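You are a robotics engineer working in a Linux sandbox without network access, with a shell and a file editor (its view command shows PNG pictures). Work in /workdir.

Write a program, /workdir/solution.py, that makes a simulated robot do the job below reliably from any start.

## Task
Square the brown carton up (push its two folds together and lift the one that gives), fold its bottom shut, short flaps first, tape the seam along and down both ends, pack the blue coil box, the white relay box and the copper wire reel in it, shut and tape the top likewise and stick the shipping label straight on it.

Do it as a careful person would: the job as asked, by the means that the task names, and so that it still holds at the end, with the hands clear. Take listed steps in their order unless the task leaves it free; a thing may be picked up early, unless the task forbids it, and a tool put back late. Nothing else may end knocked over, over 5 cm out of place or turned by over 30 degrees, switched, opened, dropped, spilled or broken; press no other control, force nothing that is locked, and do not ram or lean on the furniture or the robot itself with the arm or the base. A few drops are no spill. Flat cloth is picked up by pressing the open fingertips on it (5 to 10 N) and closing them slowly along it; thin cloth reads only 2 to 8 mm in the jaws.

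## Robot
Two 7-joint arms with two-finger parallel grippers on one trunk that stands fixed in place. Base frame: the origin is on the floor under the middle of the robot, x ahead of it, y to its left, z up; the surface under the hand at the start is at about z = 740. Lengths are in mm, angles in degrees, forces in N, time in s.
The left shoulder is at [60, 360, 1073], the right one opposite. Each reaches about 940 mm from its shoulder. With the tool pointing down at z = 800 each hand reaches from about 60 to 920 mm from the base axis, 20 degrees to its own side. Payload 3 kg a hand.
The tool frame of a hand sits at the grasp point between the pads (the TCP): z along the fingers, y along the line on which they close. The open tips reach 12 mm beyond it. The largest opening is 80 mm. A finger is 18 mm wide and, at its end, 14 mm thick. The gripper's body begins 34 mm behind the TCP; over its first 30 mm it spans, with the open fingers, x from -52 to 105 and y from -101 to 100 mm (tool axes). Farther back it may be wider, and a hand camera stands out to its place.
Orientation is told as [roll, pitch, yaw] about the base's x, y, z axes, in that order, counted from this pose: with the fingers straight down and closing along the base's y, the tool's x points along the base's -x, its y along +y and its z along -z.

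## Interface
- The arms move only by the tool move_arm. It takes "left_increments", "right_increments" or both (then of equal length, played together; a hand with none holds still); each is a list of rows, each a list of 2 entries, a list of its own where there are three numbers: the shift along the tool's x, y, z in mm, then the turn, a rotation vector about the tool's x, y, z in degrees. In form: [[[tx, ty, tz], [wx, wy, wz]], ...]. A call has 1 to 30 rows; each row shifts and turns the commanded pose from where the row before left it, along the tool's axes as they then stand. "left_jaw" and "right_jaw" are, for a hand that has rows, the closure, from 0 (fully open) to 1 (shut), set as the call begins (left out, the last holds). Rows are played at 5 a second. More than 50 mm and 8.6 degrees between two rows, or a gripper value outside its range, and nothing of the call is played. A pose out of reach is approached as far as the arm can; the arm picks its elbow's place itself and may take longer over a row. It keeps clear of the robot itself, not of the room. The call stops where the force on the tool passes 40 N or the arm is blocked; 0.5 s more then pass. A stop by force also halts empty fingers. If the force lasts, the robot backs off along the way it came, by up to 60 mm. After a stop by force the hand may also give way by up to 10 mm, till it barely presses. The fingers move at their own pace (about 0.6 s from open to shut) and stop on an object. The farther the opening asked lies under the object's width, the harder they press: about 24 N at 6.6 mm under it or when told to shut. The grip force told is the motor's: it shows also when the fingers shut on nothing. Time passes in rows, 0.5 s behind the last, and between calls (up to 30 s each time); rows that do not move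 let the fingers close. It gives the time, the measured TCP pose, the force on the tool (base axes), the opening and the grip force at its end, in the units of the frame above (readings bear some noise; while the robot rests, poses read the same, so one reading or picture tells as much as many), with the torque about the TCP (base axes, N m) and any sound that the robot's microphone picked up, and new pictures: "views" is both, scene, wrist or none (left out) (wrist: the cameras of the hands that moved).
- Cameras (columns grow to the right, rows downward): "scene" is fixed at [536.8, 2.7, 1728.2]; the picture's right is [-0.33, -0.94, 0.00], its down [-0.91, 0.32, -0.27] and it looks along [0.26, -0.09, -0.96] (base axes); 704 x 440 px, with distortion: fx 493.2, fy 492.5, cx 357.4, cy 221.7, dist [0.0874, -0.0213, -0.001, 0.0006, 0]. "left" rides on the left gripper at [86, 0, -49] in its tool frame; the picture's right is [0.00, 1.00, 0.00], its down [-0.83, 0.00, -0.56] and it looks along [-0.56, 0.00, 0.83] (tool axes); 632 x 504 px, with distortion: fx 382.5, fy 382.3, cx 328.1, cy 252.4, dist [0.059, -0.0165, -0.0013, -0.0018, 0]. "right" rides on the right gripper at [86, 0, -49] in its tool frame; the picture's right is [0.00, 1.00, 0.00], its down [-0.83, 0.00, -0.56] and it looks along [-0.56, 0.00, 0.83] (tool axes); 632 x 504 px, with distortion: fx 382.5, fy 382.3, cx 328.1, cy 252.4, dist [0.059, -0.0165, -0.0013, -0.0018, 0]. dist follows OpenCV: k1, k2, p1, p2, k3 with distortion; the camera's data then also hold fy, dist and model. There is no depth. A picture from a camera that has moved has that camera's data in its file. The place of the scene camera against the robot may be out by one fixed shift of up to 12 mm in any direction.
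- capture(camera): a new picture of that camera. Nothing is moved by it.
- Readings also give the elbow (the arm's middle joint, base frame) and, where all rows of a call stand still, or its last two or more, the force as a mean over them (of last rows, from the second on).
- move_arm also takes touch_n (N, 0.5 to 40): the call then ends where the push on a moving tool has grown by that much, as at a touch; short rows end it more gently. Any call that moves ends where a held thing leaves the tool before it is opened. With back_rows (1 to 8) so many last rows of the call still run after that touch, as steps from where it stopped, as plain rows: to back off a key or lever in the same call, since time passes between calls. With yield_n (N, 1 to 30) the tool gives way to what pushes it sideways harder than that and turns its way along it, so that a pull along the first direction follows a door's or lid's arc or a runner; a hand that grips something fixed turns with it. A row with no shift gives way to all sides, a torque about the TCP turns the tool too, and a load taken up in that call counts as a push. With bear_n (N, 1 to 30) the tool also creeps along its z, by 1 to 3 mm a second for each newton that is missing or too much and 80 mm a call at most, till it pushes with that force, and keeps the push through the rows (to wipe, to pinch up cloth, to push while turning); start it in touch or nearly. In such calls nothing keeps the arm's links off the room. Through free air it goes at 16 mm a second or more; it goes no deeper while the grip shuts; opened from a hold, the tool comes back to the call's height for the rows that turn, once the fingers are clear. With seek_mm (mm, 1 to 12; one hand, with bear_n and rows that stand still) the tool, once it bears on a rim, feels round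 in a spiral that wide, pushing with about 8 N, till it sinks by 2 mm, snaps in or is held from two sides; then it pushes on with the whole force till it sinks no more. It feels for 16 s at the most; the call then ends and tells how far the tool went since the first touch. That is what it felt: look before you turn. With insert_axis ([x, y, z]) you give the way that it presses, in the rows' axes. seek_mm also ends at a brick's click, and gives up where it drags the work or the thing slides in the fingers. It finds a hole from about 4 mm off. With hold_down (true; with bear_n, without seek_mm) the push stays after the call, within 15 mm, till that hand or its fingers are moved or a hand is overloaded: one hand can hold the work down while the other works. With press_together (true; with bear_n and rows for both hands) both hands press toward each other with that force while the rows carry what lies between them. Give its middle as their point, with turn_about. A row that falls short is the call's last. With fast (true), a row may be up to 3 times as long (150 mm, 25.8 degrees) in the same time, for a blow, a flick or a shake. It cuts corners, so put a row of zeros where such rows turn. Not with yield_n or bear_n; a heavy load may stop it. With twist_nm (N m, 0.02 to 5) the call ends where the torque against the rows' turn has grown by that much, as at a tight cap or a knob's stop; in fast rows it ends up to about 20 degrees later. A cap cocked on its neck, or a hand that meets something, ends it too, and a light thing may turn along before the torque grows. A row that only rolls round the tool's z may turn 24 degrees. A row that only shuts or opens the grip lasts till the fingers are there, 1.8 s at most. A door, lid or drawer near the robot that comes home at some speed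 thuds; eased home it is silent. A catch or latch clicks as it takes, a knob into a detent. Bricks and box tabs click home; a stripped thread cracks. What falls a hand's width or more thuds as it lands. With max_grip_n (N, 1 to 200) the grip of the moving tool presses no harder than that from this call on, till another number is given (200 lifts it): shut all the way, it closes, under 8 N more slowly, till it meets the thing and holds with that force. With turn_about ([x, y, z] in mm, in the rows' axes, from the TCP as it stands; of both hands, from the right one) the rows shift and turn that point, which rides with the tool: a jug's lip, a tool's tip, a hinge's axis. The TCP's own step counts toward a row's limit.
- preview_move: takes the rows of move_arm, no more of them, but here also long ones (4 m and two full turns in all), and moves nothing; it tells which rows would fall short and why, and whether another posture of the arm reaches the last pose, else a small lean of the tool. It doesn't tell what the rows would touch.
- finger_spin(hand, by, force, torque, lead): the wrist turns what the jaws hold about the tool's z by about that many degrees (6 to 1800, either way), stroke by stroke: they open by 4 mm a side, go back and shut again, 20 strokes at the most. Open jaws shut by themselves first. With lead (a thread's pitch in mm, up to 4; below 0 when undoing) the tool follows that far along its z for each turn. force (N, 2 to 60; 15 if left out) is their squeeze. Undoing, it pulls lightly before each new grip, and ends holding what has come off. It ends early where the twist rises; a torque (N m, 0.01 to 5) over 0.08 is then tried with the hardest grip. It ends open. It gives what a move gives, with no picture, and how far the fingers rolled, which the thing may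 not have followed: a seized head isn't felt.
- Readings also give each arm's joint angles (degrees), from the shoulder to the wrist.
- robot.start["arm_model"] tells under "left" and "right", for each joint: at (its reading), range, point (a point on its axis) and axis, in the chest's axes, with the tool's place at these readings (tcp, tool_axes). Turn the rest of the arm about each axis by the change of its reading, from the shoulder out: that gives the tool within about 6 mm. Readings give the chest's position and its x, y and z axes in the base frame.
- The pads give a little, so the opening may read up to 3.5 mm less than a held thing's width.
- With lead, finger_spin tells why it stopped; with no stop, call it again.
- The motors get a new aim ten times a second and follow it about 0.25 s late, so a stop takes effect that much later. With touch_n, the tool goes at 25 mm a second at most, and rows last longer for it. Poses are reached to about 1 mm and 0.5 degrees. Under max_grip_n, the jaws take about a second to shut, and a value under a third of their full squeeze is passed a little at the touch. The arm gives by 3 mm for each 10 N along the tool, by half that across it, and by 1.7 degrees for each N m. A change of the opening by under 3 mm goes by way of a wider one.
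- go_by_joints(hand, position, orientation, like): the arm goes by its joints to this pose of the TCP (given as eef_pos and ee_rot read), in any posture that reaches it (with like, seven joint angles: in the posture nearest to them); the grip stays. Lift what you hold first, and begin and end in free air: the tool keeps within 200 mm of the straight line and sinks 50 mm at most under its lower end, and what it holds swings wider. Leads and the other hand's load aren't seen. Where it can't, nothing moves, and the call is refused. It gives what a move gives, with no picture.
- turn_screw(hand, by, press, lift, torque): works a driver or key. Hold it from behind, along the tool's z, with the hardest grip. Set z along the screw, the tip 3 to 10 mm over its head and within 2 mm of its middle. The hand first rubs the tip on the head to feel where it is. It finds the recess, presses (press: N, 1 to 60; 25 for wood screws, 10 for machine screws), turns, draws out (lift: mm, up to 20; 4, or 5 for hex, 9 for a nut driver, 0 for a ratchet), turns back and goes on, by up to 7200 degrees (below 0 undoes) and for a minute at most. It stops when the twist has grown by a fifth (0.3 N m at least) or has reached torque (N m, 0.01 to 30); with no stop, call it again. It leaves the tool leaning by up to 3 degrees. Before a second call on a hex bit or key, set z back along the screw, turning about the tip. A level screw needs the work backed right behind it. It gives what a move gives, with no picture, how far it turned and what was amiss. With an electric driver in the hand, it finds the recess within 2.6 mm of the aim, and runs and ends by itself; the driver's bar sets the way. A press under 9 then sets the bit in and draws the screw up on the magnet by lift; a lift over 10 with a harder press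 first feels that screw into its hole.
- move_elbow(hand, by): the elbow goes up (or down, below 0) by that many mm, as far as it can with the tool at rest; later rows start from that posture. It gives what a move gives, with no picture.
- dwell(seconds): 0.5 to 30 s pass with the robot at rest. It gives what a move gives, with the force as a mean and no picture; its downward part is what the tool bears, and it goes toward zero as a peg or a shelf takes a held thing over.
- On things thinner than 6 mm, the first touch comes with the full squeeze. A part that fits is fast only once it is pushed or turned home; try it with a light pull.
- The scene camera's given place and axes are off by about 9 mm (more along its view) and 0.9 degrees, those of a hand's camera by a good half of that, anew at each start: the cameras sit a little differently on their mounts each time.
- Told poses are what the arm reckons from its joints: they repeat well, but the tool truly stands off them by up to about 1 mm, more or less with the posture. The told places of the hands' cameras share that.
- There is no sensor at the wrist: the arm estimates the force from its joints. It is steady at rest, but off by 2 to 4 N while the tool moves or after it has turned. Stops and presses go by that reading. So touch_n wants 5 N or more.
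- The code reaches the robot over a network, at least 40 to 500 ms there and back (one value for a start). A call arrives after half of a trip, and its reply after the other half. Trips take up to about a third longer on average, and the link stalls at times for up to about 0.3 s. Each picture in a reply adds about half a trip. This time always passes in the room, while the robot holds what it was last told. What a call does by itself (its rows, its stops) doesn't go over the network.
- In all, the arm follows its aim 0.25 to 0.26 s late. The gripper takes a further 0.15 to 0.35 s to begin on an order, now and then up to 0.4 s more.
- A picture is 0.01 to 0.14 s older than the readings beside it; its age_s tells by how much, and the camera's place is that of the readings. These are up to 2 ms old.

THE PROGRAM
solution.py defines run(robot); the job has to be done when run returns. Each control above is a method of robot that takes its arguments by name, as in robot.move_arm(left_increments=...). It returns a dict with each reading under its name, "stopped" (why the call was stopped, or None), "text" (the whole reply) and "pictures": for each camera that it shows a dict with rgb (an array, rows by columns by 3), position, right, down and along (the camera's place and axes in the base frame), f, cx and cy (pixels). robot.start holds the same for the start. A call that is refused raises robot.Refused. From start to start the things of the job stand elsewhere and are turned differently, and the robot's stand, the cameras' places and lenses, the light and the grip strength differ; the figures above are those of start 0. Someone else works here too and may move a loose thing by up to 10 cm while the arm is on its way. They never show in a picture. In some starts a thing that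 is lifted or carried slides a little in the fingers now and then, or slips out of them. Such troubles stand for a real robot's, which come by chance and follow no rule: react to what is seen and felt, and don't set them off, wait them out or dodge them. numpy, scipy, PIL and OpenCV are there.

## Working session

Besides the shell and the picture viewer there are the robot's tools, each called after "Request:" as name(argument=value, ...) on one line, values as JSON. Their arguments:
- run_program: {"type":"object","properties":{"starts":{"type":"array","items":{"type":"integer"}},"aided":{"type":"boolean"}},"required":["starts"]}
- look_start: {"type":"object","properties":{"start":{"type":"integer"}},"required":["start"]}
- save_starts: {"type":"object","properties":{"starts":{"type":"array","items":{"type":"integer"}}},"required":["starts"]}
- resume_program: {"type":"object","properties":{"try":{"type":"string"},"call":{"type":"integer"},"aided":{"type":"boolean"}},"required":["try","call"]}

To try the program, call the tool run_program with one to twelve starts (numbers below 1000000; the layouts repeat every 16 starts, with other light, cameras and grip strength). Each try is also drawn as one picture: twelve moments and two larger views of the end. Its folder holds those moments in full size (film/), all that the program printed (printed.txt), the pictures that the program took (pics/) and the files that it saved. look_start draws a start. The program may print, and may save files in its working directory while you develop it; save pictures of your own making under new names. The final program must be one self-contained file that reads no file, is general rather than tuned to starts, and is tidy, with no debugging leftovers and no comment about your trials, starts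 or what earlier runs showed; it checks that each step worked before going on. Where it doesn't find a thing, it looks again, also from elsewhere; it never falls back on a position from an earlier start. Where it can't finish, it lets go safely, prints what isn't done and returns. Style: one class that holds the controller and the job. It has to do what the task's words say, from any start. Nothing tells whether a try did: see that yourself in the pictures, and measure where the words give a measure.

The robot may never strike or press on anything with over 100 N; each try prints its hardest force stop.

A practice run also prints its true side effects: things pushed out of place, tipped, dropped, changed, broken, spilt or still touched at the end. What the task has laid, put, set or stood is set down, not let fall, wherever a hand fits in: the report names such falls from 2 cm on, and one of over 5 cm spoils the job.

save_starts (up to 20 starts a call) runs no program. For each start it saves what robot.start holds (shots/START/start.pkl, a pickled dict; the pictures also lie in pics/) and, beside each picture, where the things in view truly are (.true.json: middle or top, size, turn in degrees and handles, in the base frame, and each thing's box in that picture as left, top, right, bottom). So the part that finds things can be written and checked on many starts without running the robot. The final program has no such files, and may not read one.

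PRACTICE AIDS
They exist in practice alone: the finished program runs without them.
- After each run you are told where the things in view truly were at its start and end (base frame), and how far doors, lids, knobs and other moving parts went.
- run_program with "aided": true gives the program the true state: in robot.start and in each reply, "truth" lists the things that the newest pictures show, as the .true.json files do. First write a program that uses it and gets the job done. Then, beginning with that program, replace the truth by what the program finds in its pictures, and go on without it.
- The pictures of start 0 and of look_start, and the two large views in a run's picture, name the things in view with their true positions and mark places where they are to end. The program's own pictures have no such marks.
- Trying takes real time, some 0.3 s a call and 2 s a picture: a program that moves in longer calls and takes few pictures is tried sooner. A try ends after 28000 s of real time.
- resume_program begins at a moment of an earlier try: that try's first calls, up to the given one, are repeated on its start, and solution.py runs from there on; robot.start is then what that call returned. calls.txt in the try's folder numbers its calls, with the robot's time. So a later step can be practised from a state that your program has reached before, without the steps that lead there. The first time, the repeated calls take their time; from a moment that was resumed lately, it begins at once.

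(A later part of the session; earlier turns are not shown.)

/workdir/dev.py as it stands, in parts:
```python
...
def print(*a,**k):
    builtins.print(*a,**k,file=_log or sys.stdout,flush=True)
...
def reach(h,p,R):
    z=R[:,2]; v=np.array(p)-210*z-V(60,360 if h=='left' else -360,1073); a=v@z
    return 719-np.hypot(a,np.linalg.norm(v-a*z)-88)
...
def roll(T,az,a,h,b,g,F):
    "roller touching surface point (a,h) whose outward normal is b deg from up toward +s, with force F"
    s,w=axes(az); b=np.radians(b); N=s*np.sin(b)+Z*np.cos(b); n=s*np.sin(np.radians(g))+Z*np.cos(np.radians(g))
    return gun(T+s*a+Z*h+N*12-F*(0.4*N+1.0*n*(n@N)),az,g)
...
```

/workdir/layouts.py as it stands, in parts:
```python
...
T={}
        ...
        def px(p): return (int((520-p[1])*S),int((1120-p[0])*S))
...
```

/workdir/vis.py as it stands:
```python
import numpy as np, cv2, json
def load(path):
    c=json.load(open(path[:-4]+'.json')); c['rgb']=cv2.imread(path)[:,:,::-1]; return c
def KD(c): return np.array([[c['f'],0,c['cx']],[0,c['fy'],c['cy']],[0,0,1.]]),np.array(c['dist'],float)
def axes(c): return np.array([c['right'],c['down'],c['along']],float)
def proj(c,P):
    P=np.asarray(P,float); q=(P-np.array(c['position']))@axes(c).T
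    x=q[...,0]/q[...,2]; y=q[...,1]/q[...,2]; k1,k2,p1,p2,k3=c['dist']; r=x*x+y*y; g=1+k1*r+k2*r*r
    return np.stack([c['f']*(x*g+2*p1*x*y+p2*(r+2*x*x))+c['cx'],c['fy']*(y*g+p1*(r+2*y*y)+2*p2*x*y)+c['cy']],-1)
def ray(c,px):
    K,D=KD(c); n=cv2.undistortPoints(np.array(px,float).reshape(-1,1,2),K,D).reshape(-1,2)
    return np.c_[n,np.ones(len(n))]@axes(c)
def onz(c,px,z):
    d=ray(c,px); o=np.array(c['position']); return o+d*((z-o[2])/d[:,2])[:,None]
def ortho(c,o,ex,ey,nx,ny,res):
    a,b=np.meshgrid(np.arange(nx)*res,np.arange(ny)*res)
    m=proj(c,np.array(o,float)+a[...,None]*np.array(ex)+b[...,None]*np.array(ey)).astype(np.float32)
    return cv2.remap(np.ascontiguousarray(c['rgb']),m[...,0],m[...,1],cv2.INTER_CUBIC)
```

```bash
cd /workdir; cut -c1-200 runs/048_start5/log.txt; grep -h -e 'drag err' -e reach -e stopped runs/048*/log.txt | cut -c1-200; ls runs/048_start5/pics | tr '\n' ' '; for d in runs/048*; do echo $d $(stat -c %y $d/pics/000_scene.png | cut -c12-19) $(stat -c %y $d/log.txt | cut -c12-19); done; cat runs/048_start5/pics/001_scene.json; cat mont.py
```

```text
3.2  l at [ 329.4  560.1 1000.6] err [-0.6  0.1  0.6] 0.1 F [ 1.  -0.4 -0.2] w 80.0  
3.2  r at [ 329.9 -560.  1000.1] err [-0.1  0.   0.1] 0.0 F [ 1.4  0.4 -0.4] w 80.0  
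    q [-8.6, -37.2, -29.4, 161.0, -21.3, 54.5, -20.1] [-19.9, -34.4, -17.6, 161.5, -12.4, 52.2, -26.9]
[-79.1, 380.0, 1368.0] [-55.1, -344.9, 1378.2]
   !! reach margin right -53
6.8  l at [617.3 250.3 895.6] err [-23.7  25.3   8.6] 4.2 F [-0.1  0.8  0. ] w 80.0  {'right hand out of reach, approached as far as the arm can': 'row 12 (row 12: the arm is stretched; short by 8.0 m
6.8  r at [ 754.5 -391.7 1022.7] err [-41.9 -17.   -2.1] 2.6 F [ 0.1  0.9 -2. ] w 80.0  {'right hand out of reach, approached as far as the arm can': 'row 12 (row 12: the arm is stretched; short by 8.
    q [14.7, 17.7, -3.6, 123.3, 1.7, 39.2, 59.8] [-2.0, 60.8, -0.8, 27.7, -0.5, 115.2, -2.6]
9.8  l at [699.9  53.5 890.5] err [-1.1  0.5  0.5] 0.2 F [ 0.1  0.5 -1.1] w 80.0  
9.8  r at [ 744.6 -504.2 1022.4] err [-0.7  0.1 -0.2] 0.1 F [ 1.   0.  -0.1] w 80.0  
    q [21.6, 40.0, 4.9, 87.1, -4.1, 53.3, 43.0] [-18.1, 29.6, 8.0, 84.3, -4.6, 66.4, -79.4]
13.4  l at [ 499.  401. 1001.] err [-1.  1.  1.] 0.3 F [ 1.3 -0.7 -0.3] w 80.0  
13.4  r at [ 678.8 -295.5 1023. ] err [-0.7  0.1  0.4] 0.1 F [-0.5  0.4 -2. ] w 80.0  
    q [0.0, -12.9, -5.4, 144.2, -1.4, 48.5, -4.5] [5.4, 15.2, 0.5, 105.6, 0.2, 59.3, 40.8]
   !! reach margin left -107
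17.5  l at [ 677.6 -128.  1033.8] err [-40.3 117.6  -5.4] 10.8 F [ 1.2 -0.9 -0.8] w 80.0  {'left hand out of reach, approached as far as the arm can': 'row 15 (row 15: the arm is stretched; short by 1
17.5  r at [ 720.7 -609.9  968.7] err [-9.1 62.2  9.7] 7.8 F [-0.5  1.1  0.8] w 80.0  {'left hand out of reach, approached as far as the arm can': 'row 15 (row 15: the arm is stretched; short by 10.0 
    q [35.1, 61.1, 10.7, 28.5, -9.3, 90.8, -9.0] [-18.7, 33.6, -2.5, 85.4, 1.6, 61.2, -25.8]
   !! reach margin left -53
18.6  l at [ 694.8 -107.1 1023. ] err [-131.8 -127.4   72.8] 33.4 F [ 3.  -0.8 -0.8] w 80.0  {'left hand out of reach, approached as far as the arm can': 'row 1 (row 1: the arm is stretched; short by 
    q [33.9, 64.4, 9.6, 23.9, -8.5, 92.4, -6.4] [-18.7, 33.6, -2.5, 85.5, 1.6, 61.2, -25.8]
22.7  l at [704.5 -53.8 888.1] err [-0.5 -0.8  0.1] 0.2 F [-0.4  1.7  0.7] w 80.0  
    q [32.0, 52.1, 1.2, 65.8, -1.1, 62.1, 63.9] [-18.7, 33.6, -2.5, 85.5, 1.6, 61.2, -25.7]
27.3  l at [330.2 559.4 999.3] err [ 0.2 -0.6 -0.7] 0.3 F [ 1.1 -1.7 -1.2] w 80.0  
30.2  r at [ 792.7 -373.9  780.3] err [ 0.2  0.8 -0.1] 0.3 F [ 0.4 -0.7 -1.1] w 80.0  
32.0  r at [ 793.4 -374.4  764.9] err [0.9 0.3 7.5] 0.5 F [-4.1 -0.8 14. ] w 80.0  
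33.7  r at [ 756.  -383.3  764.9] err [3.5 1.4 7.5] 0.6 F [ 5.   1.6 11. ] w 80.0  
35.1  r at [ 752.5 -384.5  890. ] err [ 0.   0.2 -0.4] 0.1 F [-0.4 -0.2 -2.7] w 80.0  
drag err [2.8 0.9 0. ] -1.0
   !! reach margin right -27
7.8  l at [625.7 299.7 886.1] err [-0.3 -0.3 -0.9] 0.2 F [ 0.4  0.2 -2.3] w 80.0  {'right hand out of reach, approached as far as the arm can': 'row 16 (row 16: the arm is stretched; short by 25.0 mm 
7.8  r at [ 711.1 -115.6 1024.2] err [-16.5 -17.5  -0.6] 1.1 F [-0.2  0.5 -0.3] w 80.0  {'right hand out of reach, approached as far as the arm can': 'row 16 (row 16: the arm is stretched; short by 25
   !! reach margin left -37
22.2  l at [798.4  82.8 971.9] err [-43.6 -14.   21.7] 16.5 F [ 0.  -0.5 -1.2] w 80.0  {'left hand out of reach, approached as far as the arm can': 'row 8 (row 8: the arm is stretched; short by 5.0 mm
drag err [1.7 0.2 0. ] 0.0
   !! reach margin left -20
10.0  l at [768.6 -26.5 889.1] err [-11.4  19.5  -0.9] 4.2 F [-2.3  2.1  1.6] w 80.1  {'left hand out of reach, approached as far as the arm can': 'row 10 (row 10: the arm is stretched; short by 22.0 
10.0  r at [ 669.3 -416.7 1022.8] err [ 0.6 -0.   0.2] 0.2 F [-1.   3.6  1.4] w 80.1  {'left hand out of reach, approached as far as the arm can': 'row 10 (row 10: the arm is stretched; short by 22.0 
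   !! reach margin right -20
8.2  l at [637.1  21.1 886. ] err [-0.9 -0.9 -1. ] 0.2 F [-0.7 -0.7 -1.1] w 80.0  {'right hand out of reach, approached as far as the arm can': 'row 16 (row 16: the arm is stretched; short by 17.0 mm 
8.2  r at [ 743.2 -274.7 1024.1] err [-14.4  -9.7  -0.7] 0.9 F [ 1.  -1.4  2.1] w 80.0  {'right hand out of reach, approached as far as the arm can': 'row 16 (row 16: the arm is stretched; short by 17
   !! reach margin right -11
7.4  l at [778.9 103.3 887.5] err [-0.1 -0.7  0.5] 0.2 F [-1.4 -3.   1.8] w 79.9  {'right hand out of reach, approached as far as the arm can': 'row 17 (row 17: the arm is stretched; short by 10.0 mm 
7.4  r at [ 728.  -191.9 1023.4] err [-6.8 -6.5 -1.4] 0.4 F [-2.6  0.4 -1.9] w 79.9  {'right hand out of reach, approached as far as the arm can': 'row 17 (row 17: the arm is stretched; short by 10.0 
   !! reach margin right -53
6.8  l at [617.3 250.3 895.6] err [-23.7  25.3   8.6] 4.2 F [-0.1  0.8  0. ] w 80.0  {'right hand out of reach, approached as far as the arm can': 'row 12 (row 12: the arm is stretched; short by 8.0 m
6.8  r at [ 754.5 -391.7 1022.7] err [-41.9 -17.   -2.1] 2.6 F [ 0.1  0.9 -2. ] w 80.0  {'right hand out of reach, approached as far as the arm can': 'row 12 (row 12: the arm is stretched; short by 8.
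   !! reach margin left -107
17.5  l at [ 677.6 -128.  1033.8] err [-40.3 117.6  -5.4] 10.8 F [ 1.2 -0.9 -0.8] w 80.0  {'left hand out of reach, approached as far as the arm can': 'row 15 (row 15: the arm is stretched; short by 1
17.5  r at [ 720.7 -609.9  968.7] err [-9.1 62.2  9.7] 7.8 F [-0.5  1.1  0.8] w 80.0  {'left hand out of reach, approached as far as the arm can': 'row 15 (row 15: the arm is stretched; short by 10.0 
   !! reach margin left -53
18.6  l at [ 694.8 -107.1 1023. ] err [-131.8 -127.4   72.8] 33.4 F [ 3.  -0.8 -0.8] w 80.0  {'left hand out of reach, approached as far as the arm can': 'row 1 (row 1: the arm is stretched; short by 
drag err [2.8 0.9 0. ] -1.0
   !! reach margin right -23
7.5  l at [670.3 274.3 886.4] err [ 0.3 -0.7 -0.6] 0.1 F [-3.4 -2.9  1.8] w 80.1  {'right hand out of reach, approached as far as the arm can': 'row 13 (row 13: the arm is stretched; short by 20.0 mm 
7.5  r at [ 745.6 -288.8 1023.4] err [-16.5 -11.5  -1.4] 1.0 F [ 1.  -0.4 -1.4] w 80.1  {'right hand out of reach, approached as far as the arm can': 'row 13 (row 13: the arm is stretched; short by 20
000_left.json 000_left.png 000_right.json 000_right.png 000_scene.json 000_scene.png 001_scene.json 001_scene.png 002_left.json 002_left.png 002_right.json 002_right.png 003_left.json 003_left.png 003_right.json 003_right.png 005_left.json 005_left.png 005_right.json 005_right.png 006_left.json 006_left.png 006_right.json 006_right.png 008_left.json 008_left.png 009_left.json 009_left.png 016_right.json 016_right.png 016_scene.json 016_scene.png runs/048_start10 00:00:00 08:40:04
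runs/048_start13 00:00:00 08:39:30
runs/048_start23 00:00:00 08:40:08
runs/048_start28 00:00:00 08:39:31
runs/048_start5 00:00:00 08:40:00
runs/048_start6 00:00:00 08:40:07
{"position": [531.0, -37.4, 1761.8], "right": [-0.5097, -0.8603, 0.0], "down": [-0.8305, 0.4921, -0.2612], "along": [0.2247, -0.1331, -0.9653], "f": 474.6, "cx": 357.4, "cy": 221.7, "fy": 474.0, "dist": [0.0874, -0.0213, -0.001, 0.0006, 0], "model": "radial", "age_s": 0.099}import sys, cv2, numpy as np
def mont(files,out,cols=2,scale=1.0,flip=True):
    ims=[]
    for f in files:
        im=cv2.imread(f)
        if flip and ('left' in f or 'right' in f): im=im[::-1,::-1].copy()
        im=cv2.resize(im,None,fx=scale,fy=scale,interpolation=cv2.INTER_AREA if scale<1 else cv2.INTER_CUBIC)
        cv2.putText(im,f.split('/')[-1][:-4],(5,18),0,0.55,(0,255,255),2)
        ims.append(im)
    H=max(i.shape[0] for i in ims);W=max(i.shape[1] for i in ims)
    rows=(len(ims)+cols-1)//cols
    M=np.zeros((rows*H,cols*W,3),np.uint8)
    for k,i in enumerate(ims): M[k//cols*H:k//cols*H+i.shape[0],k%cols*W:k%cols*W+i.shape[1]]=i
    cv2.imwrite(out,M)
if __name__=='__main__':
    mont(sys.argv[4:],sys.argv[1],int(sys.argv[2]),float(sys.argv[3]))
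```

```bash
cd /workdir; python3 mont.py pics/a.png 4 0.7 runs/048_start5/pics/00{2,3,5,6}_right.png runs/048_start5/pics/00{2,3,6,9}_left.png runs/048_start10/pics/00{2,3,8,9}_left.png
```

```text
(no output)
```

View /workdir/pics/a.png

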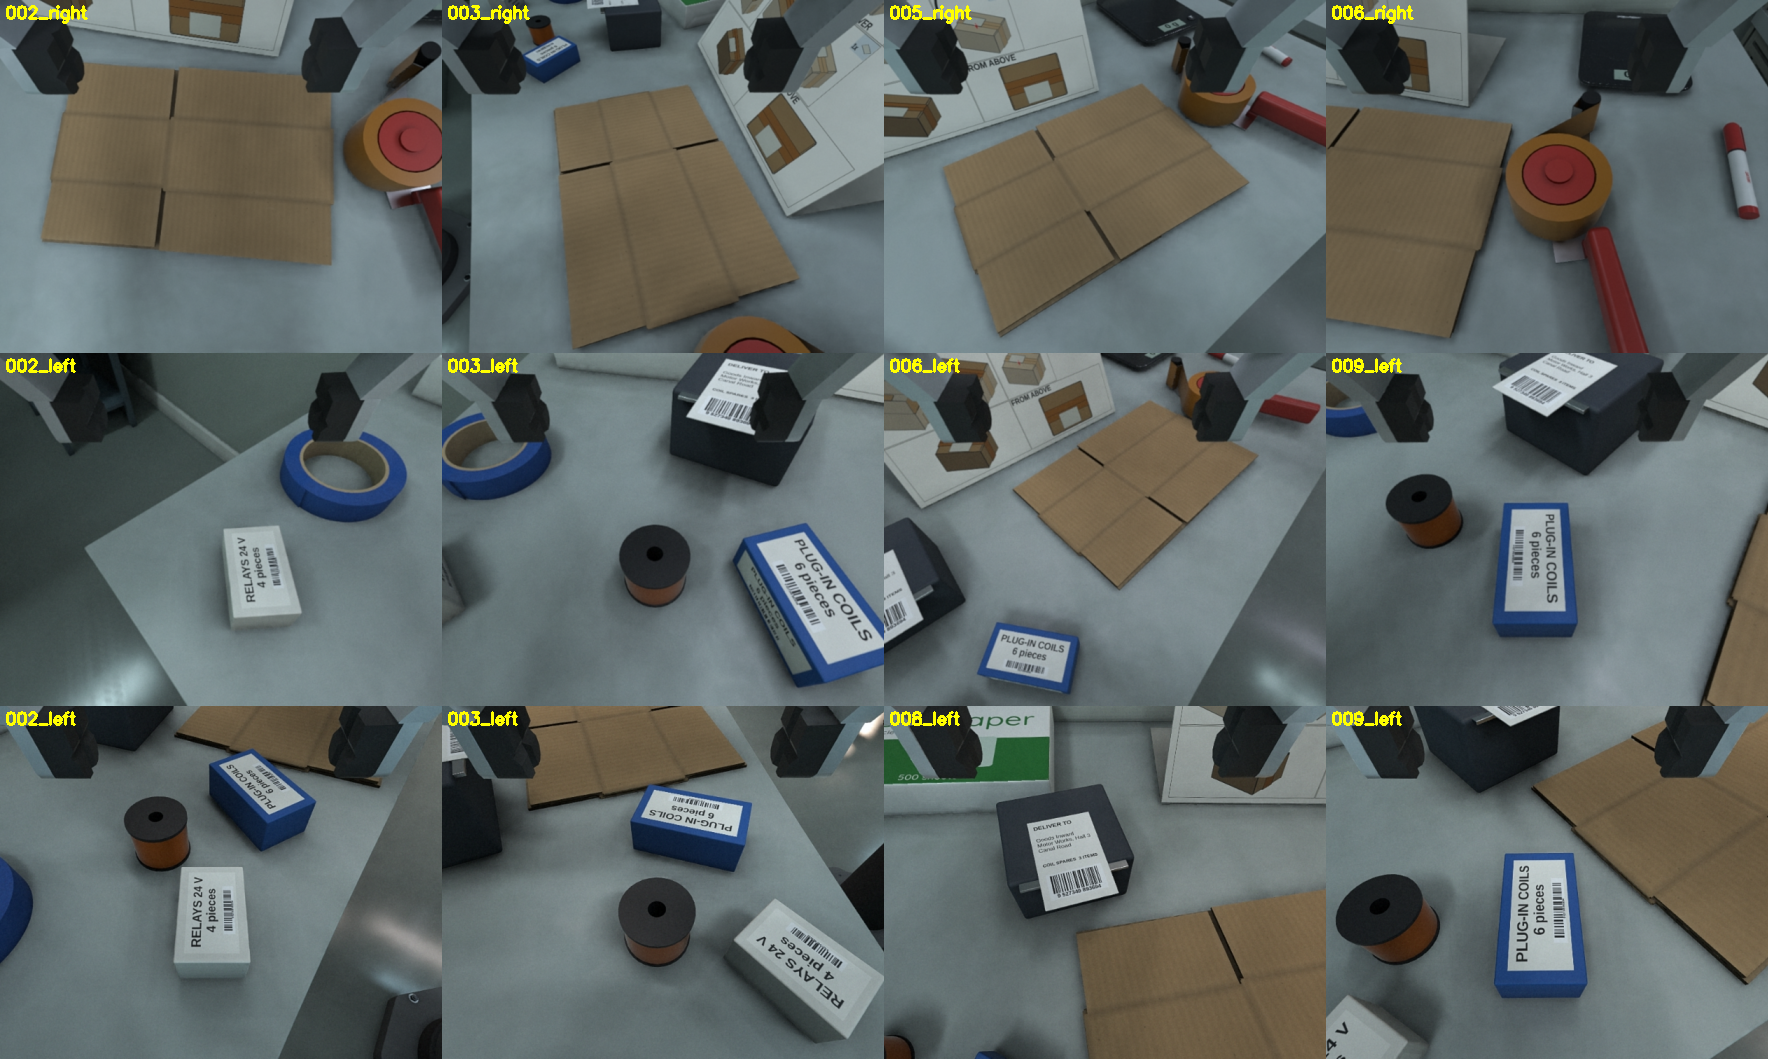

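```bash
cd /workdir; df -h . | tail -1; du -sh runs; cut -c1-170 runs/012_start9/log.txt | tail -n +8 | grep -v '^>>' | cut -c1-120; echo; cut -c1-130 runs/019_start9/log.txt | sed 's/[a-z]*f=-\?[0-9]* \?//g'; head -3 runs/019_start9/calls.txt | cut -c1-200; python3 -c "
import cv2,scipy,numpy,sys;print(cv2.__version__,scipy.__version__,numpy.__version__,sys.version)"
```

```text
/dev/vda        252G  1.9G   80G   3% /
364M	runs
19.1  r at [ 737.7 -411.2  754.3] err [0.1 0.4 0.8] 0.2 F [-3.5  0.  -0.5] w 55.9  
    C[694.0, -136.0, 742.0] y-81 t0 bbf=0 btf=0 bw=178 fbf=0 ftf=0 lbf=0 ltf=0 lw=2
21.1  l at [678.5 -19.6 755. ] err [ 1.2 10.7  1.5] 0.9 F [-8.4 23.   6. ] w 55.9  
21.1  r at [ 736.2 -402.5  756.4] err [  2.  -12.7   2.9] 0.8 F [  1.2 -23.9  -0.9] w 55.9  
    C[695.0, -137.0, 742.0] y-81 t0 bbf=0 btf=0 bw=177 fbf=0 ftf=0 lbf=0 ltf=0 lw=2
23.2  r at [ 735.5 -400.1  781.6] err [  1.3 -10.3   3.6] 0.8 F [  0.9 -18.3  -1.2] w 55.9  
    C[695.0, -137.0, 742.0] y-81 t0 bbf=0 btf=0 bw=167 fbf=0 ftf=0 lbf=0 ltf=0 lw=12
25.1  l at [676.9 -17.7 755.1] err [0.9 4.7 1.6] 0.4 F [-4.4 10.2  2.2] w 55.9  
25.1  r at [ 735.3 -392.9  801.9] err [ 1.4 -4.9  3.1] 0.4 F [ -0.2 -12.1   0.1] w 55.9  
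    C[694.0, -135.0, 742.0] y-81 t0 bbf=0 btf=0 bw=159 fbf=0 ftf=0 lbf=0 ltf=0 lw=20
28.1  r at [ 730.6 -359.5  858. ] err [ 1.6 -2.7  4.4] 0.3 F [-1.8 -8.8  2.4] w 55.9  
    C[694.0, -136.0, 742.0] y-81 t0 bbf=0 btf=0 bw=134 fbf=0 ftf=0 lbf=0 ltf=0 lw=45
29.7  l at [675.2 -14.  755.7] err [ 0.1  2.6 -0.1] 0.2 F [-2.3  6.2 -1.5] w 56.2  
    C[694.0, -136.0, 744.0] y-81 t1 bbf=0 btf=0 bw=133 fbf=0 ftf=0 lbf=0 ltf=0 lw=46
31.9  r at [ 725.2 -329.3  879.9] err [ 0.7 -0.7  2.5] 0.2 F [-2.5 -4.5  0.6] w 55.9  
    C[693.0, -138.0, 744.0] y-81 t1 bbf=0 btf=0 bw=117 fbf=0 ftf=0 lbf=0 ltf=0 lw=63
34.2  r at [ 719.7 -294.1  895.5] err [ 0.8 -0.9  3.1] 0.3 F [-2.4 -6.1  2.2] w 55.9  
    C[695.0, -144.0, 743.0] y-81 t1 bbf=0 btf=0 bw=100 fbf=0 ftf=0 lbf=0 ltf=0 lw=79
36.4  r at [ 715.4 -268.4  898.8] err [ 0.5 -0.5  1.9] 0.2 F [-2.5 -4.5 -1. ] w 55.9  
    C[699.0, -172.0, 747.0] y-81 t1 bbf=0 btf=0 bw=80 fbf=0 ftf=0 lbf=0 ltf=0 lw=99

    C[705.0, -218.0, 742.0] y-81 t0 bw=126 lw=54 rw=54
75.4  l at [684.4 -88.  758.2] err [ 0.1 -0.9  2.2] 0.2 F [-0.8 -1.8 -0.3] w 55.9  
75.4  r at [ 734.3 -400.9  876.5] err [0.2 1.1 0.6] 0.3 F [-0.1  3.6  4. ] w 50.0  
    C[705.0, -218.0, 742.0] y-81 t0 bw=126 lw=54 rw=54
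77.0  l at [686.4 -95.3 754.4] err [0.6 1.4 0.5] 0.1 F [-2.4  4.1 -1.3] w 55.9  
77.0  r at [ 733.  -390.7  875.7] err [ 0.9 -1.5  3.8] 0.4 F [ 3.1 -2.   6.2] w 50.0  
    C[706.0, -217.0, 742.0] y-81 t0 bw=125 lw=55 rw=55
79.3  l at [685.3 -93.6 755.9] err [-0.1  0.3  0.6] 0.1 F [-1.5  2.7 -2.2] w 55.9  
79.3  r at [ 726.8 -349.7  896.6] err [ 1.1 -1.1  4.7] 0.5 F [ 1.7 -2.6 10. ] w 50.3  
    C[706.0, -217.0, 744.0] y-81 t1 bw=105 lw=74 rw=74
81.1  r at [ 724.1 -330.9  901.6] err [ 1.9 -4.1  6.9] 0.6 F [ 2.3 -7.1 13. ] w 51.4  
    C[707.0, -221.0, 743.0] y-81 t1 bw=97 lw=82 rw=82
84.7  l at [ 646.3  149.  1006.7] err [-0.4 -0.9  0.7] 0.2 F [-1.7 -0.4 -2.6] w 55.9  
    C[707.0, -221.0, 742.0] y-81 t0 bw=96 lw=83 rw=83
86.5  r at [ 718.8 -296.9  901.8] err [1.2 0.4 5.6] 0.6 F [ 0.2  0.3 10.2] w 52.5  
    C[707.0, -221.0, 742.0] y-81 t0 bw=84 lw=95 rw=95
88.4  r at [ 713.  -260.3  894.8] err [1.1 1.  5. ] 0.7 F [1.3 1.6 9.2] w 51.1  
    C[707.0, -221.0, 742.0] y-81 t0 bw=69 lw=110 rw=110
90.6  r at [ 707.2 -227.2  876.4] err [0.7 0.2 2.2] 0.7 F [1.3 1.6 6.3] w 50.3  
    C[707.0, -224.0, 742.0] y-81 t0 bw=53 lw=126 rw=126
92.9  r at [ 705.7 -200.3  863.6] err [ 4.  -2.9 13.1] 1.0 F [-1.4 -6.6 22.6] w 48.8  
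    C[708.0, -215.0, 742.0] y-81 t0 bw=45 lw=135 rw=135
94.0  r at [ 707.7 -191.9  864.3] err [  9.7 -18.1  44.4] 3.0 F [0.6 0.  5.7] w 51.4 stopped in row 3 (right hand): the force on t
    C[711.0, -206.0, 742.0] y-81 t0 bw=45 lw=135 rw=135
95.4  r at [ 709.1 -189.2  864.5] err [ 12.5 -24.2  68.2] 2.9 F [ 0.5 -0.3  7.5] w 48.5 stopped in row 4 (right hand): the force o
    C[712.0, -204.0, 742.0] y-81 t0 bw=45 lw=135 rw=135
96.8  r at [ 710.9 -186.2  864.4] err [ 14.9 -24.8  85.4] 3.0 F [4.9 3.  7.1] w 48.8 stopped in row 4 (right hand): the force on t
    C[714.0, -201.0, 742.0] y-80 t0 bw=45 lw=135 rw=135
98.3  r at [ 712.  -182.   864.7] err [13.9 -7.4 30.7] 3.1 F [1.5 3.  7.5] w 48.8 stopped in row 4 (right hand): the force on the 
    C[716.0, -197.0, 742.0] y-80 t0 bw=45 lw=135 rw=135
100.1  r at [ 707.8 -235.7  884.6] err [ 0.1 -0.3 -0.9] 0.3 F [2.7 2.  1.4] w 48.8  
    C[706.0, -220.0, 742.0] y-80 t0 bw=58 lw=121 rw=121
101.8  r at [ 715.5 -283.7  900.8] err [ 0.   0.5 -0.2] 0.4 F [2.4 4.  3.9] w 48.8  
    C[706.0, -221.0, 742.0] y-80 t0 bw=78 lw=101 rw=101
103.2  r at [ 719.4 -309.2  902.8] err [-0.1  0.1  0.7] 0.3 F [1.9 2.1 5. ] w 48.8  
    C[706.0, -221.0, 742.0] y-80 t0 bw=88 lw=92 rw=92
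104.6  r at [ 723.1 -334.2  901.4] err [-0.2 -0.7  1.6] 0.1 F [2.3 2.7 7.2] w 48.8  
    C[706.0, -221.0, 742.0] y-80 t0 bw=97 lw=82 rw=82
105.9  r at [ 727.1 -362.  1000.2] err [-0.9  1.1  0.4] 0.4 F [1.7 2.7 1.4] w 48.5  
    C[706.0, -221.0, 742.0] y-80 t0 bw=97 lw=82 rw=82
1 4.4 s move_arm
2 7.0 s move_arm
3 11.8 s move_arm
4.12.0 1.16.1 2.3.5 3.13.15 (main, Aug  5 2026, 12:25:43) [GCC 15.3.0]
```

```bash
cd /workdir; cat > t.py <<'E'
import vis,cv2,numpy as np,glob
from layouts import T
np.set_printoptions(precision=2,suppress=True,linewidth=200)
ims=[]
for s,f,name,z,half in((5,'006_right','red tape gun',798,(190,110)),(5,'009_left','blue coil box',776,(70,50)),(10,'002_left','white relay box',774,(70,50)),(10,'003_left','copper wire reel',780,(70,50)),(10,'008_left','shipping label',815,(100,120))):
    c=vis.load(f'runs/048_start{s}/pics/{f}.png'); t=T[s][name]; a=np.radians(t['yaw']); e=np.array([np.cos(a),np.sin(a),0]); n=np.array([-e[1],e[0],0])
    o=np.array([*t['centre'][:2],z])-e*half[0]+n*half[1]
    im=vis.ortho(c,o,e,-n,half[0]*4,half[1]*4,.5)[:,:,::-1].copy()
    for k in range(0,half[0]*4,20): cv2.line(im,(k,0),(k,8+8*((k-half[0]*2)%100==0)),(0,255,255))
    for k in range(0,half[1]*4,20): cv2.line(im,(0,k),(8+8*((k-half[1]*2)%100==0),k),(0,255,255))
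    cv2.drawMarker(im,(half[0]*2,half[1]*2),(0,255,0)); ims.append(im)
M=np.zeros((660,1180,3),np.uint8); M[:440,:760]=ims[0]
for k in range(3): M[450:650,k*285:k*285+280][:, :760-k*285]=ims[k+1][:, :760-k*285]
M[:480,770:1170]=ims[4]; cv2.imwrite('pics/a.png',M)
print(T[5]['red tape gun'],T[10]['label feeder'],T[10]['shipping label'])
for s in range(0,32,2):
    c=vis.load(f'shots/{s}/pics/000_scene.png'); L=np.log(cv2.GaussianBlur(c['rgb'].astype(np.float32),(0,0),1)+10); d=T[s%16]
    g=np.array([[x,y,740] for x in range(600,900,10) for y in range(-300,300,10)]); px=vis.proj(c,g).round().astype(int); px=px[(px>=0).all(1)&(px<[704,440]).all(1)]
    v=L[px[:,1],px[:,0]]; v=v[(np.ptp(v,axis=1)<.3)]; ref=np.median(v,0); out=[]
    def at(n,dx,dy,z):
        if n not in d: return None
        t=d[n]; a=np.radians(t['yaw']); P=np.array([t['centre'][0]+dx*np.cos(a)-dy*np.sin(a),t['centre'][1]+dx*np.sin(a)+dy*np.cos(a),z]); x,y=vis.proj(c,P).round().astype(int); q=L[y,x]-ref
        return np.array([q[0]-q[2],q[0]-q[1],q[1]])
    print(s,np.exp(ref).round()-10,at('brown carton',0,0,750),at('label feeder',0,35,815),at('white relay box',0,0,774),at('red tape gun',38,10,798))
E
python3 t.py
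```

```text
Traceback (most recent call last):
  File "/workdir/t.py", line 15, in <module>
    print(T[5]['red tape gun'],T[10]['label feeder'],T[10]['shipping label'])
                               ~~~~~^^^^^^^^^^^^^^^^
KeyError: 'label feeder'
```

View /workdir/pics/a.png

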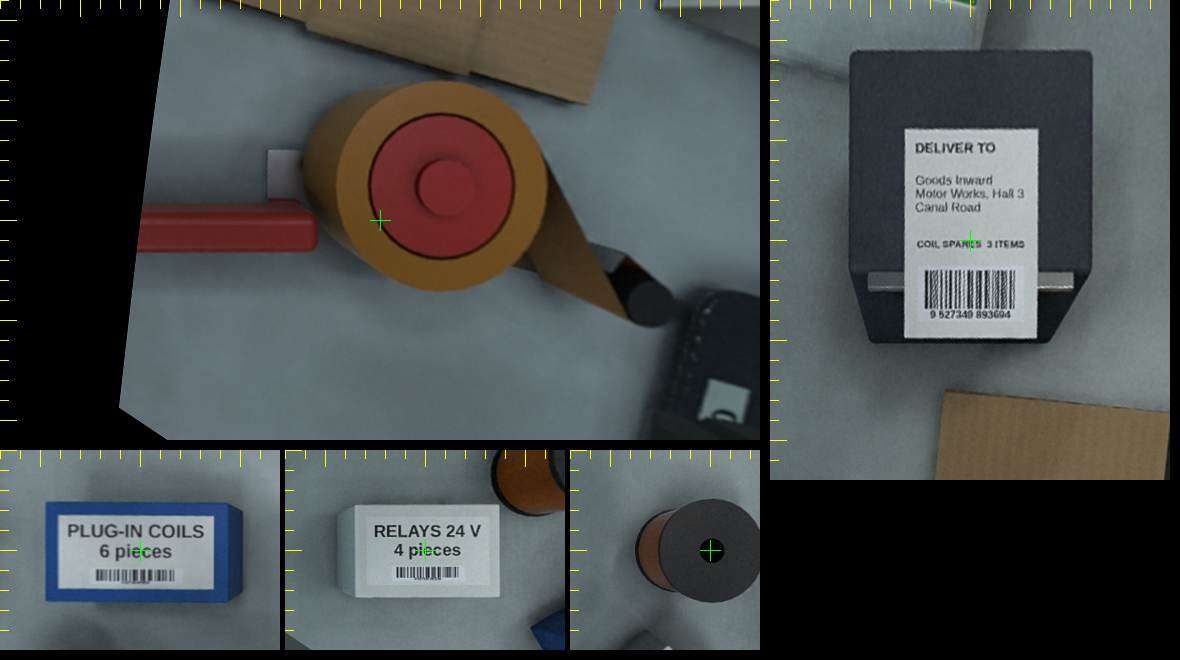

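```bash
cd /workdir; sed -i "s/^print(T\[5\].*/print(T[5]['red tape gun'])/" t.py; python3 t.py; grep -E '^ +C|^ +[a-z]+=' runs/033_start9/log.txt | cut -c1-110; echo; grep -vE '^ +q' runs/038_start9/log.txt | sed -E 's/ (bbf|fbf|lbf|rbf|bw|rw)=-?[0-9]+//g; s/ at \[[^]]*\]//' | cut -c1-110
```

```text
{'name': 'red tape gun', 'centre': [762.0, -648.0, 769.0], 'size': [307.0, 125.0, 58.0], 'yaw': 12.0, 'tilt': 0, 'foot_top_z': [740.0, 798.0], 'handles': [[674.0, -684.0, 769.0]]}
0 [104. 122. 127.] [ 0.53  0.24 -0.28] None [0.06 0.05 0.22] [ 0.98  0.94 -0.82]
2 [108. 117. 114.] None [-0.07 -0.   -0.69] [0.04 0.04 0.36] [0.07 0.08 0.51]
4 [108. 117. 110.] [ 0.56  0.27 -0.19] None [0.08 0.06 0.41] None
6 [120. 125. 121.] [ 0.53  0.24 -0.26] [-0.09 -0.01 -0.66] [0.03 0.03 0.27] None
8 [113. 122. 112.] [ 0.53  0.25 -0.21] [0.03 0.05 0.38] [0.05 0.05 0.34] None
10 [124. 136. 131.] [ 0.52  0.24 -0.27] None [0.02 0.03 0.34] [ 1.09  0.99 -0.94]
12 [154. 171. 166.] [ 0.52  0.23 -0.27] None [0.05 0.06 0.17] None
14 [155. 168. 168.] [ 0.52  0.23 -0.2 ] None [0.04 0.03 0.26] None
16 [156. 165. 154.] [ 0.54  0.24 -0.28] None [ 0.02 -0.   -0.29] [ 1.06  0.98 -0.92]
18 [101. 112. 106.] None [-0.06  0.01 -0.64] [0.   0.02 0.05] [ 1.05  0.96 -0.94]
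20 [ 90. 110. 115.] [ 0.51  0.22 -0.27] None [0.03 0.04 0.32] None
22 [146. 151. 148.] [ 0.52  0.23 -0.16] [-0.06  0.02 -0.59] [0.03 0.03 0.38] None
24 [111. 129. 135.] [ 0.53  0.25 -0.28] [-0.1  -0.01 -0.73] [0.07 0.06 0.33] None
26 [111. 116. 110.] [ 0.51  0.24 -0.27] None [-0.    0.02  0.38] [ 1.02  0.96 -0.77]
28 [110. 123. 116.] [ 0.55  0.27 -0.28] None [0.06 0.06 0.27] None
30 [122. 136. 131.] [ 0.52  0.24 -0.28] None [-0.02 -0.01 -0.16] None
    C[661.0, -198.0, 866.0] y-29 t90 bbf=90 btf=1 bw=92 fbf=90 ftf=0 lbf=90 ltf=0 lw=87 rbf=90 rw=87
    C[661.0, -196.0, 866.0] y-29 t90 bbf=90 btf=1 bw=92 fbf=90 ftf=0 lbf=90 ltf=0 lw=87 rbf=90 rw=87
    C[668.0, -208.0, 867.0] y0 t90 bbf=90 btf=2 bw=92 fbf=90 ftf=0 lbf=90 ltf=0 lw=87 rbf=90 rw=87
    C[667.0, -208.0, 866.0] y0 t90 bbf=90 btf=1 bw=92 fbf=90 ftf=0 lbf=90 ltf=0 lw=87 rbf=90 rw=87
    C[668.0, -207.0, 867.0] y0 t90 bbf=90 btf=1 bw=92 fbf=90 ftf=0 lbf=90 ltf=0 lw=87 rbf=89 rw=87
    C[639.0, -207.0, 854.0] y87 t93 bbf=90 btf=1 bw=92 fbf=90 ftf=0 lbf=89 ltf=1 lw=87 rbf=89 rw=87
    C[639.0, -207.0, 854.0] y92 t93 bbf=90 btf=1 bw=92 fbf=90 ftf=0 lbf=89 ltf=1 lw=87 rbf=89 rw=87
    C[640.0, -209.0, 854.0] y92 t93 bbf=90 btf=1 bw=92 fbf=90 ftf=0 lbf=89 lw=87 rbf=89 rtf=0 rw=87
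    C[657.0, -206.0, 793.0] y179 t90 bbf=90 btf=1 bw=92 fbf=90 ftf=0 lbf=89 ltf=1 lw=87 rbf=89 rtf=0 rw=87
    C[658.0, -207.0, 792.0] y180 t90 bbf=90 btf=1 bw=92 fbf=90 ftf=0 lbf=89 ltf=1 lw=87 rbf=89 rtf=0 rw=87
    C[658.0, -207.0, 792.0] y180 t90 bbf=90 btf=1 bw=92 ftf=0 ltf=1 rtf=0 rw=87

    C[640.0, -190.0, 792.0] y149 t90 btf=-58 ftf=-61 rtf=-62
422.2 joints l [ 599.8  200.5 1049.8] [13.6, 3.7, 2.9, 117.2, -0.5, 59.0, 16.8]  
[ 677.5 -123.     0. ] -31.0
427.4  l err [-0.6 -0.8  1.1] 0.5 F [-1.8 -2.2 -1.3] w 55.9  
427.4  r err [ 0.5 -0.7 -0.5] 0.2 F [2.1 3.6 2.5] w 56.2  
    C[640.0, -190.0, 792.0] y149 t90 btf=-58 ftf=-61 ltf=-60 lw=87 rtf=-62
431.1  l err [-0.9 -0.4  0.7] 0.5 F [-1.8  0.3 -0.9] w 55.9  
431.1  r err [ 1.  -0.5 -0.5] 0.3 F [4.6 3.2 4.6] w 56.2  
    C[637.0, -188.0, 792.0] y148 t90 btf=-58 ftf=-61 ltf=-1 lw=87 rtf=6
435.8  l err [ 0.  -1.4  3.2] 0.5 F [ 2.3 -4.   2.2] w 55.9  
435.8  r err [-0.5  0.1  0.4] 0.3 F [2.1 4.7 8.3] w 56.2  
    C[639.0, -189.0, 792.0] y147 t90 btf=-58 ltf=124 lw=87 rtf=121
438.4  l err [-1.3  0.1  0.8] 0.3 F [-1.5 -0.6 -2.3] w 55.9  
438.4  r err [ 0.4 -0.5 -0.1] 0.1 F [3.3 3.8 2.6] w 56.2  
    C[639.0, -189.0, 792.0] y147 t90 btf=-58 ftf=-61 ltf=66 lw=87 rtf=64
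441.7  r err [ 0.4 -0.7 -0.3] 0.3 F [2.  2.3 2.6] w 56.2  
    C[639.0, -189.0, 792.0] y147 t90 btf=-58 ftf=-61 ltf=66 lw=87 rtf=64
[ 678.5 -123.     0. ] -33.0
445.1  l err [-1.  -1.   1.8] 0.4 F [-3.6 -1.9  0.3] w 79.5  
    C[639.0, -189.0, 792.0] y147 t90 btf=-58 ftf=-61 ltf=66 lw=87 rtf=64
446.9  l err [-0.9 -0.6  2.3] 0.2 F [-0.1 -1.1  4. ] w 79.9  
    C[639.0, -189.0, 792.0] y147 t90 btf=-60 ftf=-61 ltf=100 rtf=109
448.4  r err [-0.1 -0.3 -0.2] 0.3 F [1.4 2.1 3.3] w 40.3  
    C[639.0, -189.0, 792.0] y147 t90 btf=-60 ftf=-61 ltf=100 rtf=109
452.2  r err [ 0.2 -1.   0.9] 0.2 F [-0.6 -0.4  5.7] w 40.3  
    C[640.0, -189.0, 792.0] y147 t90 btf=-60 ftf=45 ltf=101 rtf=109
454.3  r err [ 0.5 -0.8  3.6] 0.1 F [-0.5 -0.1 12.6] w 40.0  
    C[642.0, -188.0, 792.0] y147 t90 btf=-59 ftf=90 ltf=100 lw=87 rtf=110
456.0  l err [-0.8  0.5  0.8] 0.2 F [-2.4  0.  -1.3] w 79.5  
    C[642.0, -188.0, 792.0] y148 t90 btf=-58 ftf=90 ltf=90 lw=87 rtf=90
[ 680.5 -121.5    0. ] -32.0
459.9  l err [-1.  -1.2  1.5] 0.3 F [ 1.4 -0.9 -1.2] w 43.7  
    C[642.0, -188.0, 792.0] y148 t90 btf=-59 ftf=90 ltf=90 lw=87 rtf=90
463.7  l err [-1.1 -0.   1.6] 0.2 F [1.7 1.4 0.9] w 44.0  
    C[642.0, -188.0, 792.0] y148 t90 btf=44 ftf=90 ltf=90 lw=87 rtf=90
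467.0  l err [-1.4 -1.8  8.6] 0.5 F [-0.9 -2.9 10.8] w 43.7  
    C[642.0, -188.0, 792.0] y148 t90 btf=90 ftf=90 ltf=90 lw=87 rtf=90
471.0  r err [-0.5 -0.3  0. ] 0.3 F [0.5 1.1 1.3] w 60.3  
    C[642.0, -188.0, 792.0] y148 t90 btf=90 ftf=90 ltf=90 rtf=90
```

```bash
cd /workdir; mkdir -p src; cat > src/1_head.py <<'E'
"""Erect a carton, tape its bottom, pack three goods, tape its top and label it.

Lengths are in mm and angles in degrees, in the robot's base frame. A pose is a pair
(position, rotation matrix); a place on the table is an array (x, y, yaw). Round the
standing carton, s runs along the seam away from the robot and w across it to the left.
"""

from itertools import product
from types import SimpleNamespace

import cv2
import numpy as np
from scipy.spatial import ConvexHull
from scipy.spatial.transform import Rotation

X, Y, Z = np.eye(3)
HANDS = {"left": 1, "right": -1}
TOOL_DOWN = np.diag([-1.0, 1.0, -1.0])
TABLE = 740.4
WORK = np.array([680.0, -120.0, -30.0])  # where both hands reach all of the standing carton

# Carton: half the inner length and width, card thickness, flap length, half wall heights.
LONG, SHORT, CARD, FLAP, LONG_WALL, SHORT_WALL = 110.0, 75.0, 3.5, 76.0, 50.5, 47.0
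FAR, LEFT, NEAR, RIGHT = 4, 5, 6, 7  # a carton's state: x, y, yaw, corner angle, these flaps
MIDDLE = {"bottom up": 866.5, "upright": 792.5, "on end": 853.9}

BLUE, WHITE, REEL = "blue coil box", "white relay box", "copper wire reel"
GUN, LABEL = "tape gun", "shipping label"


# ---------------------------------------------------------------- geometry

def vec(*values):
    return np.array(values, float)


def unit(v):
    return v / np.linalg.norm(v)


def sin(angle):
    return np.sin(np.radians(angle))


def cos(angle):
    return np.cos(np.radians(angle))


def wrap(angle, middle=0.0, period=360.0):
    """The angle equal to this one, modulo the period, that is nearest to the middle."""
    return (angle - middle + period / 2) % period - period / 2 + middle


def azimuth(v):
    return np.degrees(np.arctan2(v[1], v[0]))


def axes(yaw):
    """The level directions ahead and to the left at this yaw."""
    return vec(cos(yaw), sin(yaw), 0), vec(-sin(yaw), cos(yaw), 0)


def turn(axis, angle):
    return Rotation.from_rotvec(axis * np.radians(angle)).as_matrix()


def frame(z, x):
    """The tool rotation with the fingers along z and the camera on the side of x."""
    z = unit(z)
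    x = unit(x - z * (x @ z))
    return np.column_stack([x, np.cross(z, x), z])


def leaning(side, lean):
    """Fingers down, camera on this side, the hand leaning that way by so many degrees."""
    return frame(-Z * cos(lean) - side * sin(lean), side)


def at_tip(point, rotation, x=0.0, y=0.0):
    """The pose that puts this spot of the fingers' end on the point."""
    return point - rotation @ vec(x, y, 12), rotation


def shifted(pose, shift):
    return pose[0] + shift, pose[1]


def looking(eye, target):
    """The pose of a hand whose camera stands at the eye and looks at the target."""
    along = unit(target - eye)
    side = -unit(vec(along[0], along[1], 0))
    rotation = leaning(side, np.degrees(np.arccos(-along[2])) - 34)
    return eye - rotation @ vec(86, 0, -49), rotation


def on_table(place, height=0.0):
    return vec(place[0], place[1], TABLE + height)


def placed(points, place):
    return points @ np.array([*axes(place[2]), Z]) + on_table(place)


def block(x, y, z, spacing=np.inf):
    """Corners of a block with these ranges, or a lattice of points through it."""
    ranges = [np.linspace(r[0], r[-1], len(r) + int((r[-1] - r[0]) / spacing)) for r in (x, y, z)]
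    return np.array(list(product(*ranges)))


def plate(length, width, *heights):
    return block((-length / 2, length / 2), (-width / 2, width / 2), heights)


def disc(radius, *heights, x=0.0, y=0.0):
    return np.array([(x + radius * cos(a), y + radius * sin(a), height)
                     for height in heights for a in range(0, 360, 15)])


def prism(points):
    """An obstacle: the upright prism round these points, up to the highest of them."""
    return ConvexHull(points[:, :2]).equations, points[:, 2].max()


def clearance(points, obstacles):
    least = np.inf
    for sides, top in obstacles:
        beside = (points[:, :2] @ sides[:, :2].T + sides[:, 2]).max(axis=1)
        least = min(least, np.maximum(beside, points[:, 2] - top).min())
    return least


def hand_parts(opening, spacing=np.inf):
    """Blocks of the gripper in its tool frame: four of the fingers, body, plug, camera."""
    gap = opening / 2
    finger = [block((-9, 9), (gap, gap + 14), (-9, 12), spacing),
              block((-11, 11), (gap, gap + 24), (-34, -9), spacing)]
    return [*finger, *(part * vec(1, -1, 1) for part in finger),
            block((-31, 31), (-101, 101), (-100, -34), spacing),
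            block((-52, -31), (-11, 11), (-100, -45), spacing),
            block((70, 105), (-22, 22), (-70, -34), spacing)]


def hand_points(poses, opening):
    points = np.vstack(hand_parts(opening, 18))
    return np.vstack([position + points @ rotation.T for position, rotation in poses])


def shoulder(hand):
    return vec(60, 360 * HANDS[hand], 1073)


def spare_reach(hand, pose):
    """How much farther the wrist could stretch at this pose."""
    fingers = pose[1][:, 2]
    arm = pose[0] - 210 * fingers - shoulder(hand)
    along = arm @ fingers
    return 719 - np.hypot(along, np.linalg.norm(arm - along * fingers) - 88)


def wrist_roll(hand, pose):
    """The hand's heading against its arm's; the wrist turns from about -115 to 205."""
    return wrap(azimuth(pose[1][:, 1]) - 90 - azimuth(pose[0] - shoulder(hand)), 45)


def reaches(hand, poses):
    return all(spare_reach(hand, pose) > 12 and -100 < wrist_roll(hand, pose) < 197
               for pose in poses)


def solve(residuals, start, prior, spread, noise):
    """Robust Gauss-Newton steps on residuals in pixels, with a Gaussian prior."""
    x = start.copy()
    for _ in range(3):
        r = residuals(x)
        slope = np.column_stack([(residuals(x + step) - r) / 0.01 for step in 0.01 * np.eye(len(x))])
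        weighted = slope.T / (1 + (r / noise) ** 2) / 4
        x -= np.linalg.solve(weighted @ slope + np.diag(spread ** -2.0),
                             weighted @ r + (x - prior) / spread ** 2)
    return x


def ramp(value, low, high):
    return np.clip((value - low) / (high - low), 0, 1)


# ---------------------------------------------------------------- models

def carton_plates(state, stance):
    """The corners of the carton's four walls and eight flaps, for a state and a stance.

    Lying, its place is that of the wall on the table; else that of its middle.
    """
    across = SHORT * vec(cos(state[3]), sin(state[3]), 0)
    corners = np.array([LONG * X - across, LONG * X + across, across - LONG * X, -LONG * X - across])
    along = np.roll(corners, -1, axis=0) - corners
    along /= np.linalg.norm(along, axis=1, keepdims=True)
    out = np.cross(along, Z)
    ends = np.stack([corners, np.roll(corners, -1, axis=0)], axis=1)
    rim = np.outer([SHORT_WALL, LONG_WALL] * 2, Z)

    def slabs(ends, span, thickness):
        steps = np.stack([0 * span, span, thickness, span + thickness], axis=1)
        return (ends[:, :, None] + steps[:, None]).reshape(4, 8, 3)

    plates = [slabs(ends - rim[:, None], 2 * rim, CARD * out)]
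    lower = np.full(4, 0.0 if stance in ("lying", "bottom up") else 90.0)
    for up, angles in ((1, state[4:8, None]), (-1, lower[:, None])):
        face = out * cos(angles) + up * Z * sin(angles)
        hinge = (ends + (up * rim + CARD / 2 * (out - face))[:, None]
                 + 3 * np.stack([along, -along], axis=1))
        plates.append(slabs(hinge, FLAP * (up * Z * cos(angles) - out * sin(angles)), CARD * face))
    plates = np.concatenate(plates)
    if stance == "lying":
        return placed((plates + across) @ np.array([-Y, Z, -X]) + CARD * Z, state)
    if stance == "on end":
        plates = plates @ np.array([-Z, Y, X])
    return placed(plates + (MIDDLE[stance] - TABLE) * Z, state)


# How each thing looks: `zones` are areas of one tone each, painted in order inside a margin
# of the tone `round`; the outline of `parts` is an edge in `feature`; `solids` are obstacles.
# For the goods, `pack` is the hand's lean, the grip's shift from the middle and its depth,
# then the fingers' place (s, w, height) in the carton and their lean along the seam.
THINGS = {
    BLUE: SimpleNamespace(
        size=(95, 52, 36), period=180, round="not blue", feature="not blue",
        zones=[("blue", plate(95, 52, 36)), ("light", plate(80, 38, 36))],
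        parts=[plate(80, 38, 36)], solids=[plate(95, 52, 0, 36)],
        pack=(20, 30, 12, (60, 50, 45.6), 27)),
    WHITE: SimpleNamespace(
        size=(70, 45, 34), period=180, round="table", feature="bright",
        zones=[("white", plate(70, 45, 34)), ("print", plate(48, 26, 34))],
        parts=[plate(70, 45, 34)], solids=[plate(70, 45, 0, 34)],
        pack=(20, 15, 12, (-6, 50, 34.6), 0)),
    REEL: SimpleNamespace(
        size=(50, 50, 40), period=1, round="not dark", feature="dark",
        zones=[("dark", disc(25, 40))],
        parts=[disc(25, 40)], solids=[disc(25, 0, 40)],
        pack=(-33, 0, 16, (-6, -35, 31.6), 0)),
    GUN: SimpleNamespace(  # its place is that of the grip on its handle
        period=360, round="not red", feature="red",
        zones=[("card", disc(52, 52, x=74, y=24)), ("red", disc(35, 53, x=74, y=24)),
               ("red", block((-110, 8), (-10, 10), (43,)))],
        parts=[disc(35.5, 53, x=74, y=24), block((-116, 14), (-10, 10), (15, 42))],
        solids=[disc(54, 0, 58, x=74, y=24), block((-116, 30), (-11, 40), (0, 44)),
                block((110, 192), (-50, 10), (0, 58))]),
    LABEL: SimpleNamespace(  # its yaw points from its free end into the feeder
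        period=360, round="any", feature="bright",
        zones=[("dark", block((-14, 92), (-58, 58), (74.6,))), ("light", plate(100, 64, 74.6))],
        parts=[plate(100, 64, 74.6)],
        solids=[block((-26, 96), (-61, 61), (0, 75)), plate(100, 64, 0, 75)]),
}
GOODS = (BLUE, WHITE, REEL)

# Edge features: weights on (warmth, redness, brightness), their range, the least step.
FEATURES = {
    "card": ((1, 0, 0), 0.05, 0.45, 0.15),
    "not blue": ((1, 0, 0), -0.8, -0.05, 0.2),
    "red": ((0, 1, 0), 0.4, 0.9, 0.15),
    "bright": ((0, 0, 1), -1.0, 1.5, 0.06),
    "dark": ((-1, 0, -1), -0.5, 1.0, 0.2),
}


E
cat > src/2_motion.py <<'E'
class CartonPacker:
    """The controller of both arms, the vision and the job.

    A step that goes wrong raises RuntimeError; it is then tried again from what is seen.
    """

    def __init__(self, robot):
        self.robot = robot
        self.readings = robot.start
        self.aim = {hand: self.pose(hand) for hand in HANDS}
        self.heard = ""
        self.pictures = {}
        self.grey = {}
        self.mounts = {camera: np.zeros(6) for camera in ("scene", *HANDS)}
        self.places = {}
        self.clutter = []
        self.table = None
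        self.carton = None
        self.stance = "lying"
        self.site = None
        self.held = {}

    # ------------------------------------------------------------ motion

    def pose(self, hand):
        angles = Rotation.from_euler("xyz", self.readings[hand + "_ee_rot"], degrees=True)
        return vec(*self.readings[hand + "_eef_pos"]), angles.as_matrix() @ TOOL_DOWN

    def force(self, hand):
        return vec(*self.readings.get(hand + "_mean force", self.readings[hand + "_wrist_force"]))

    def opening(self, hand):
        return self.readings[hand + "_gripper_width"]

    def call(self, control, **arguments):
        """Work one control; keep its readings, sounds and pictures."""
        try:
            reply = getattr(self.robot, control)(**arguments)
        except self.robot.Refused as refusal:
            raise RuntimeError(f"{control} was refused: {refusal}") from refusal
        if control != "capture":
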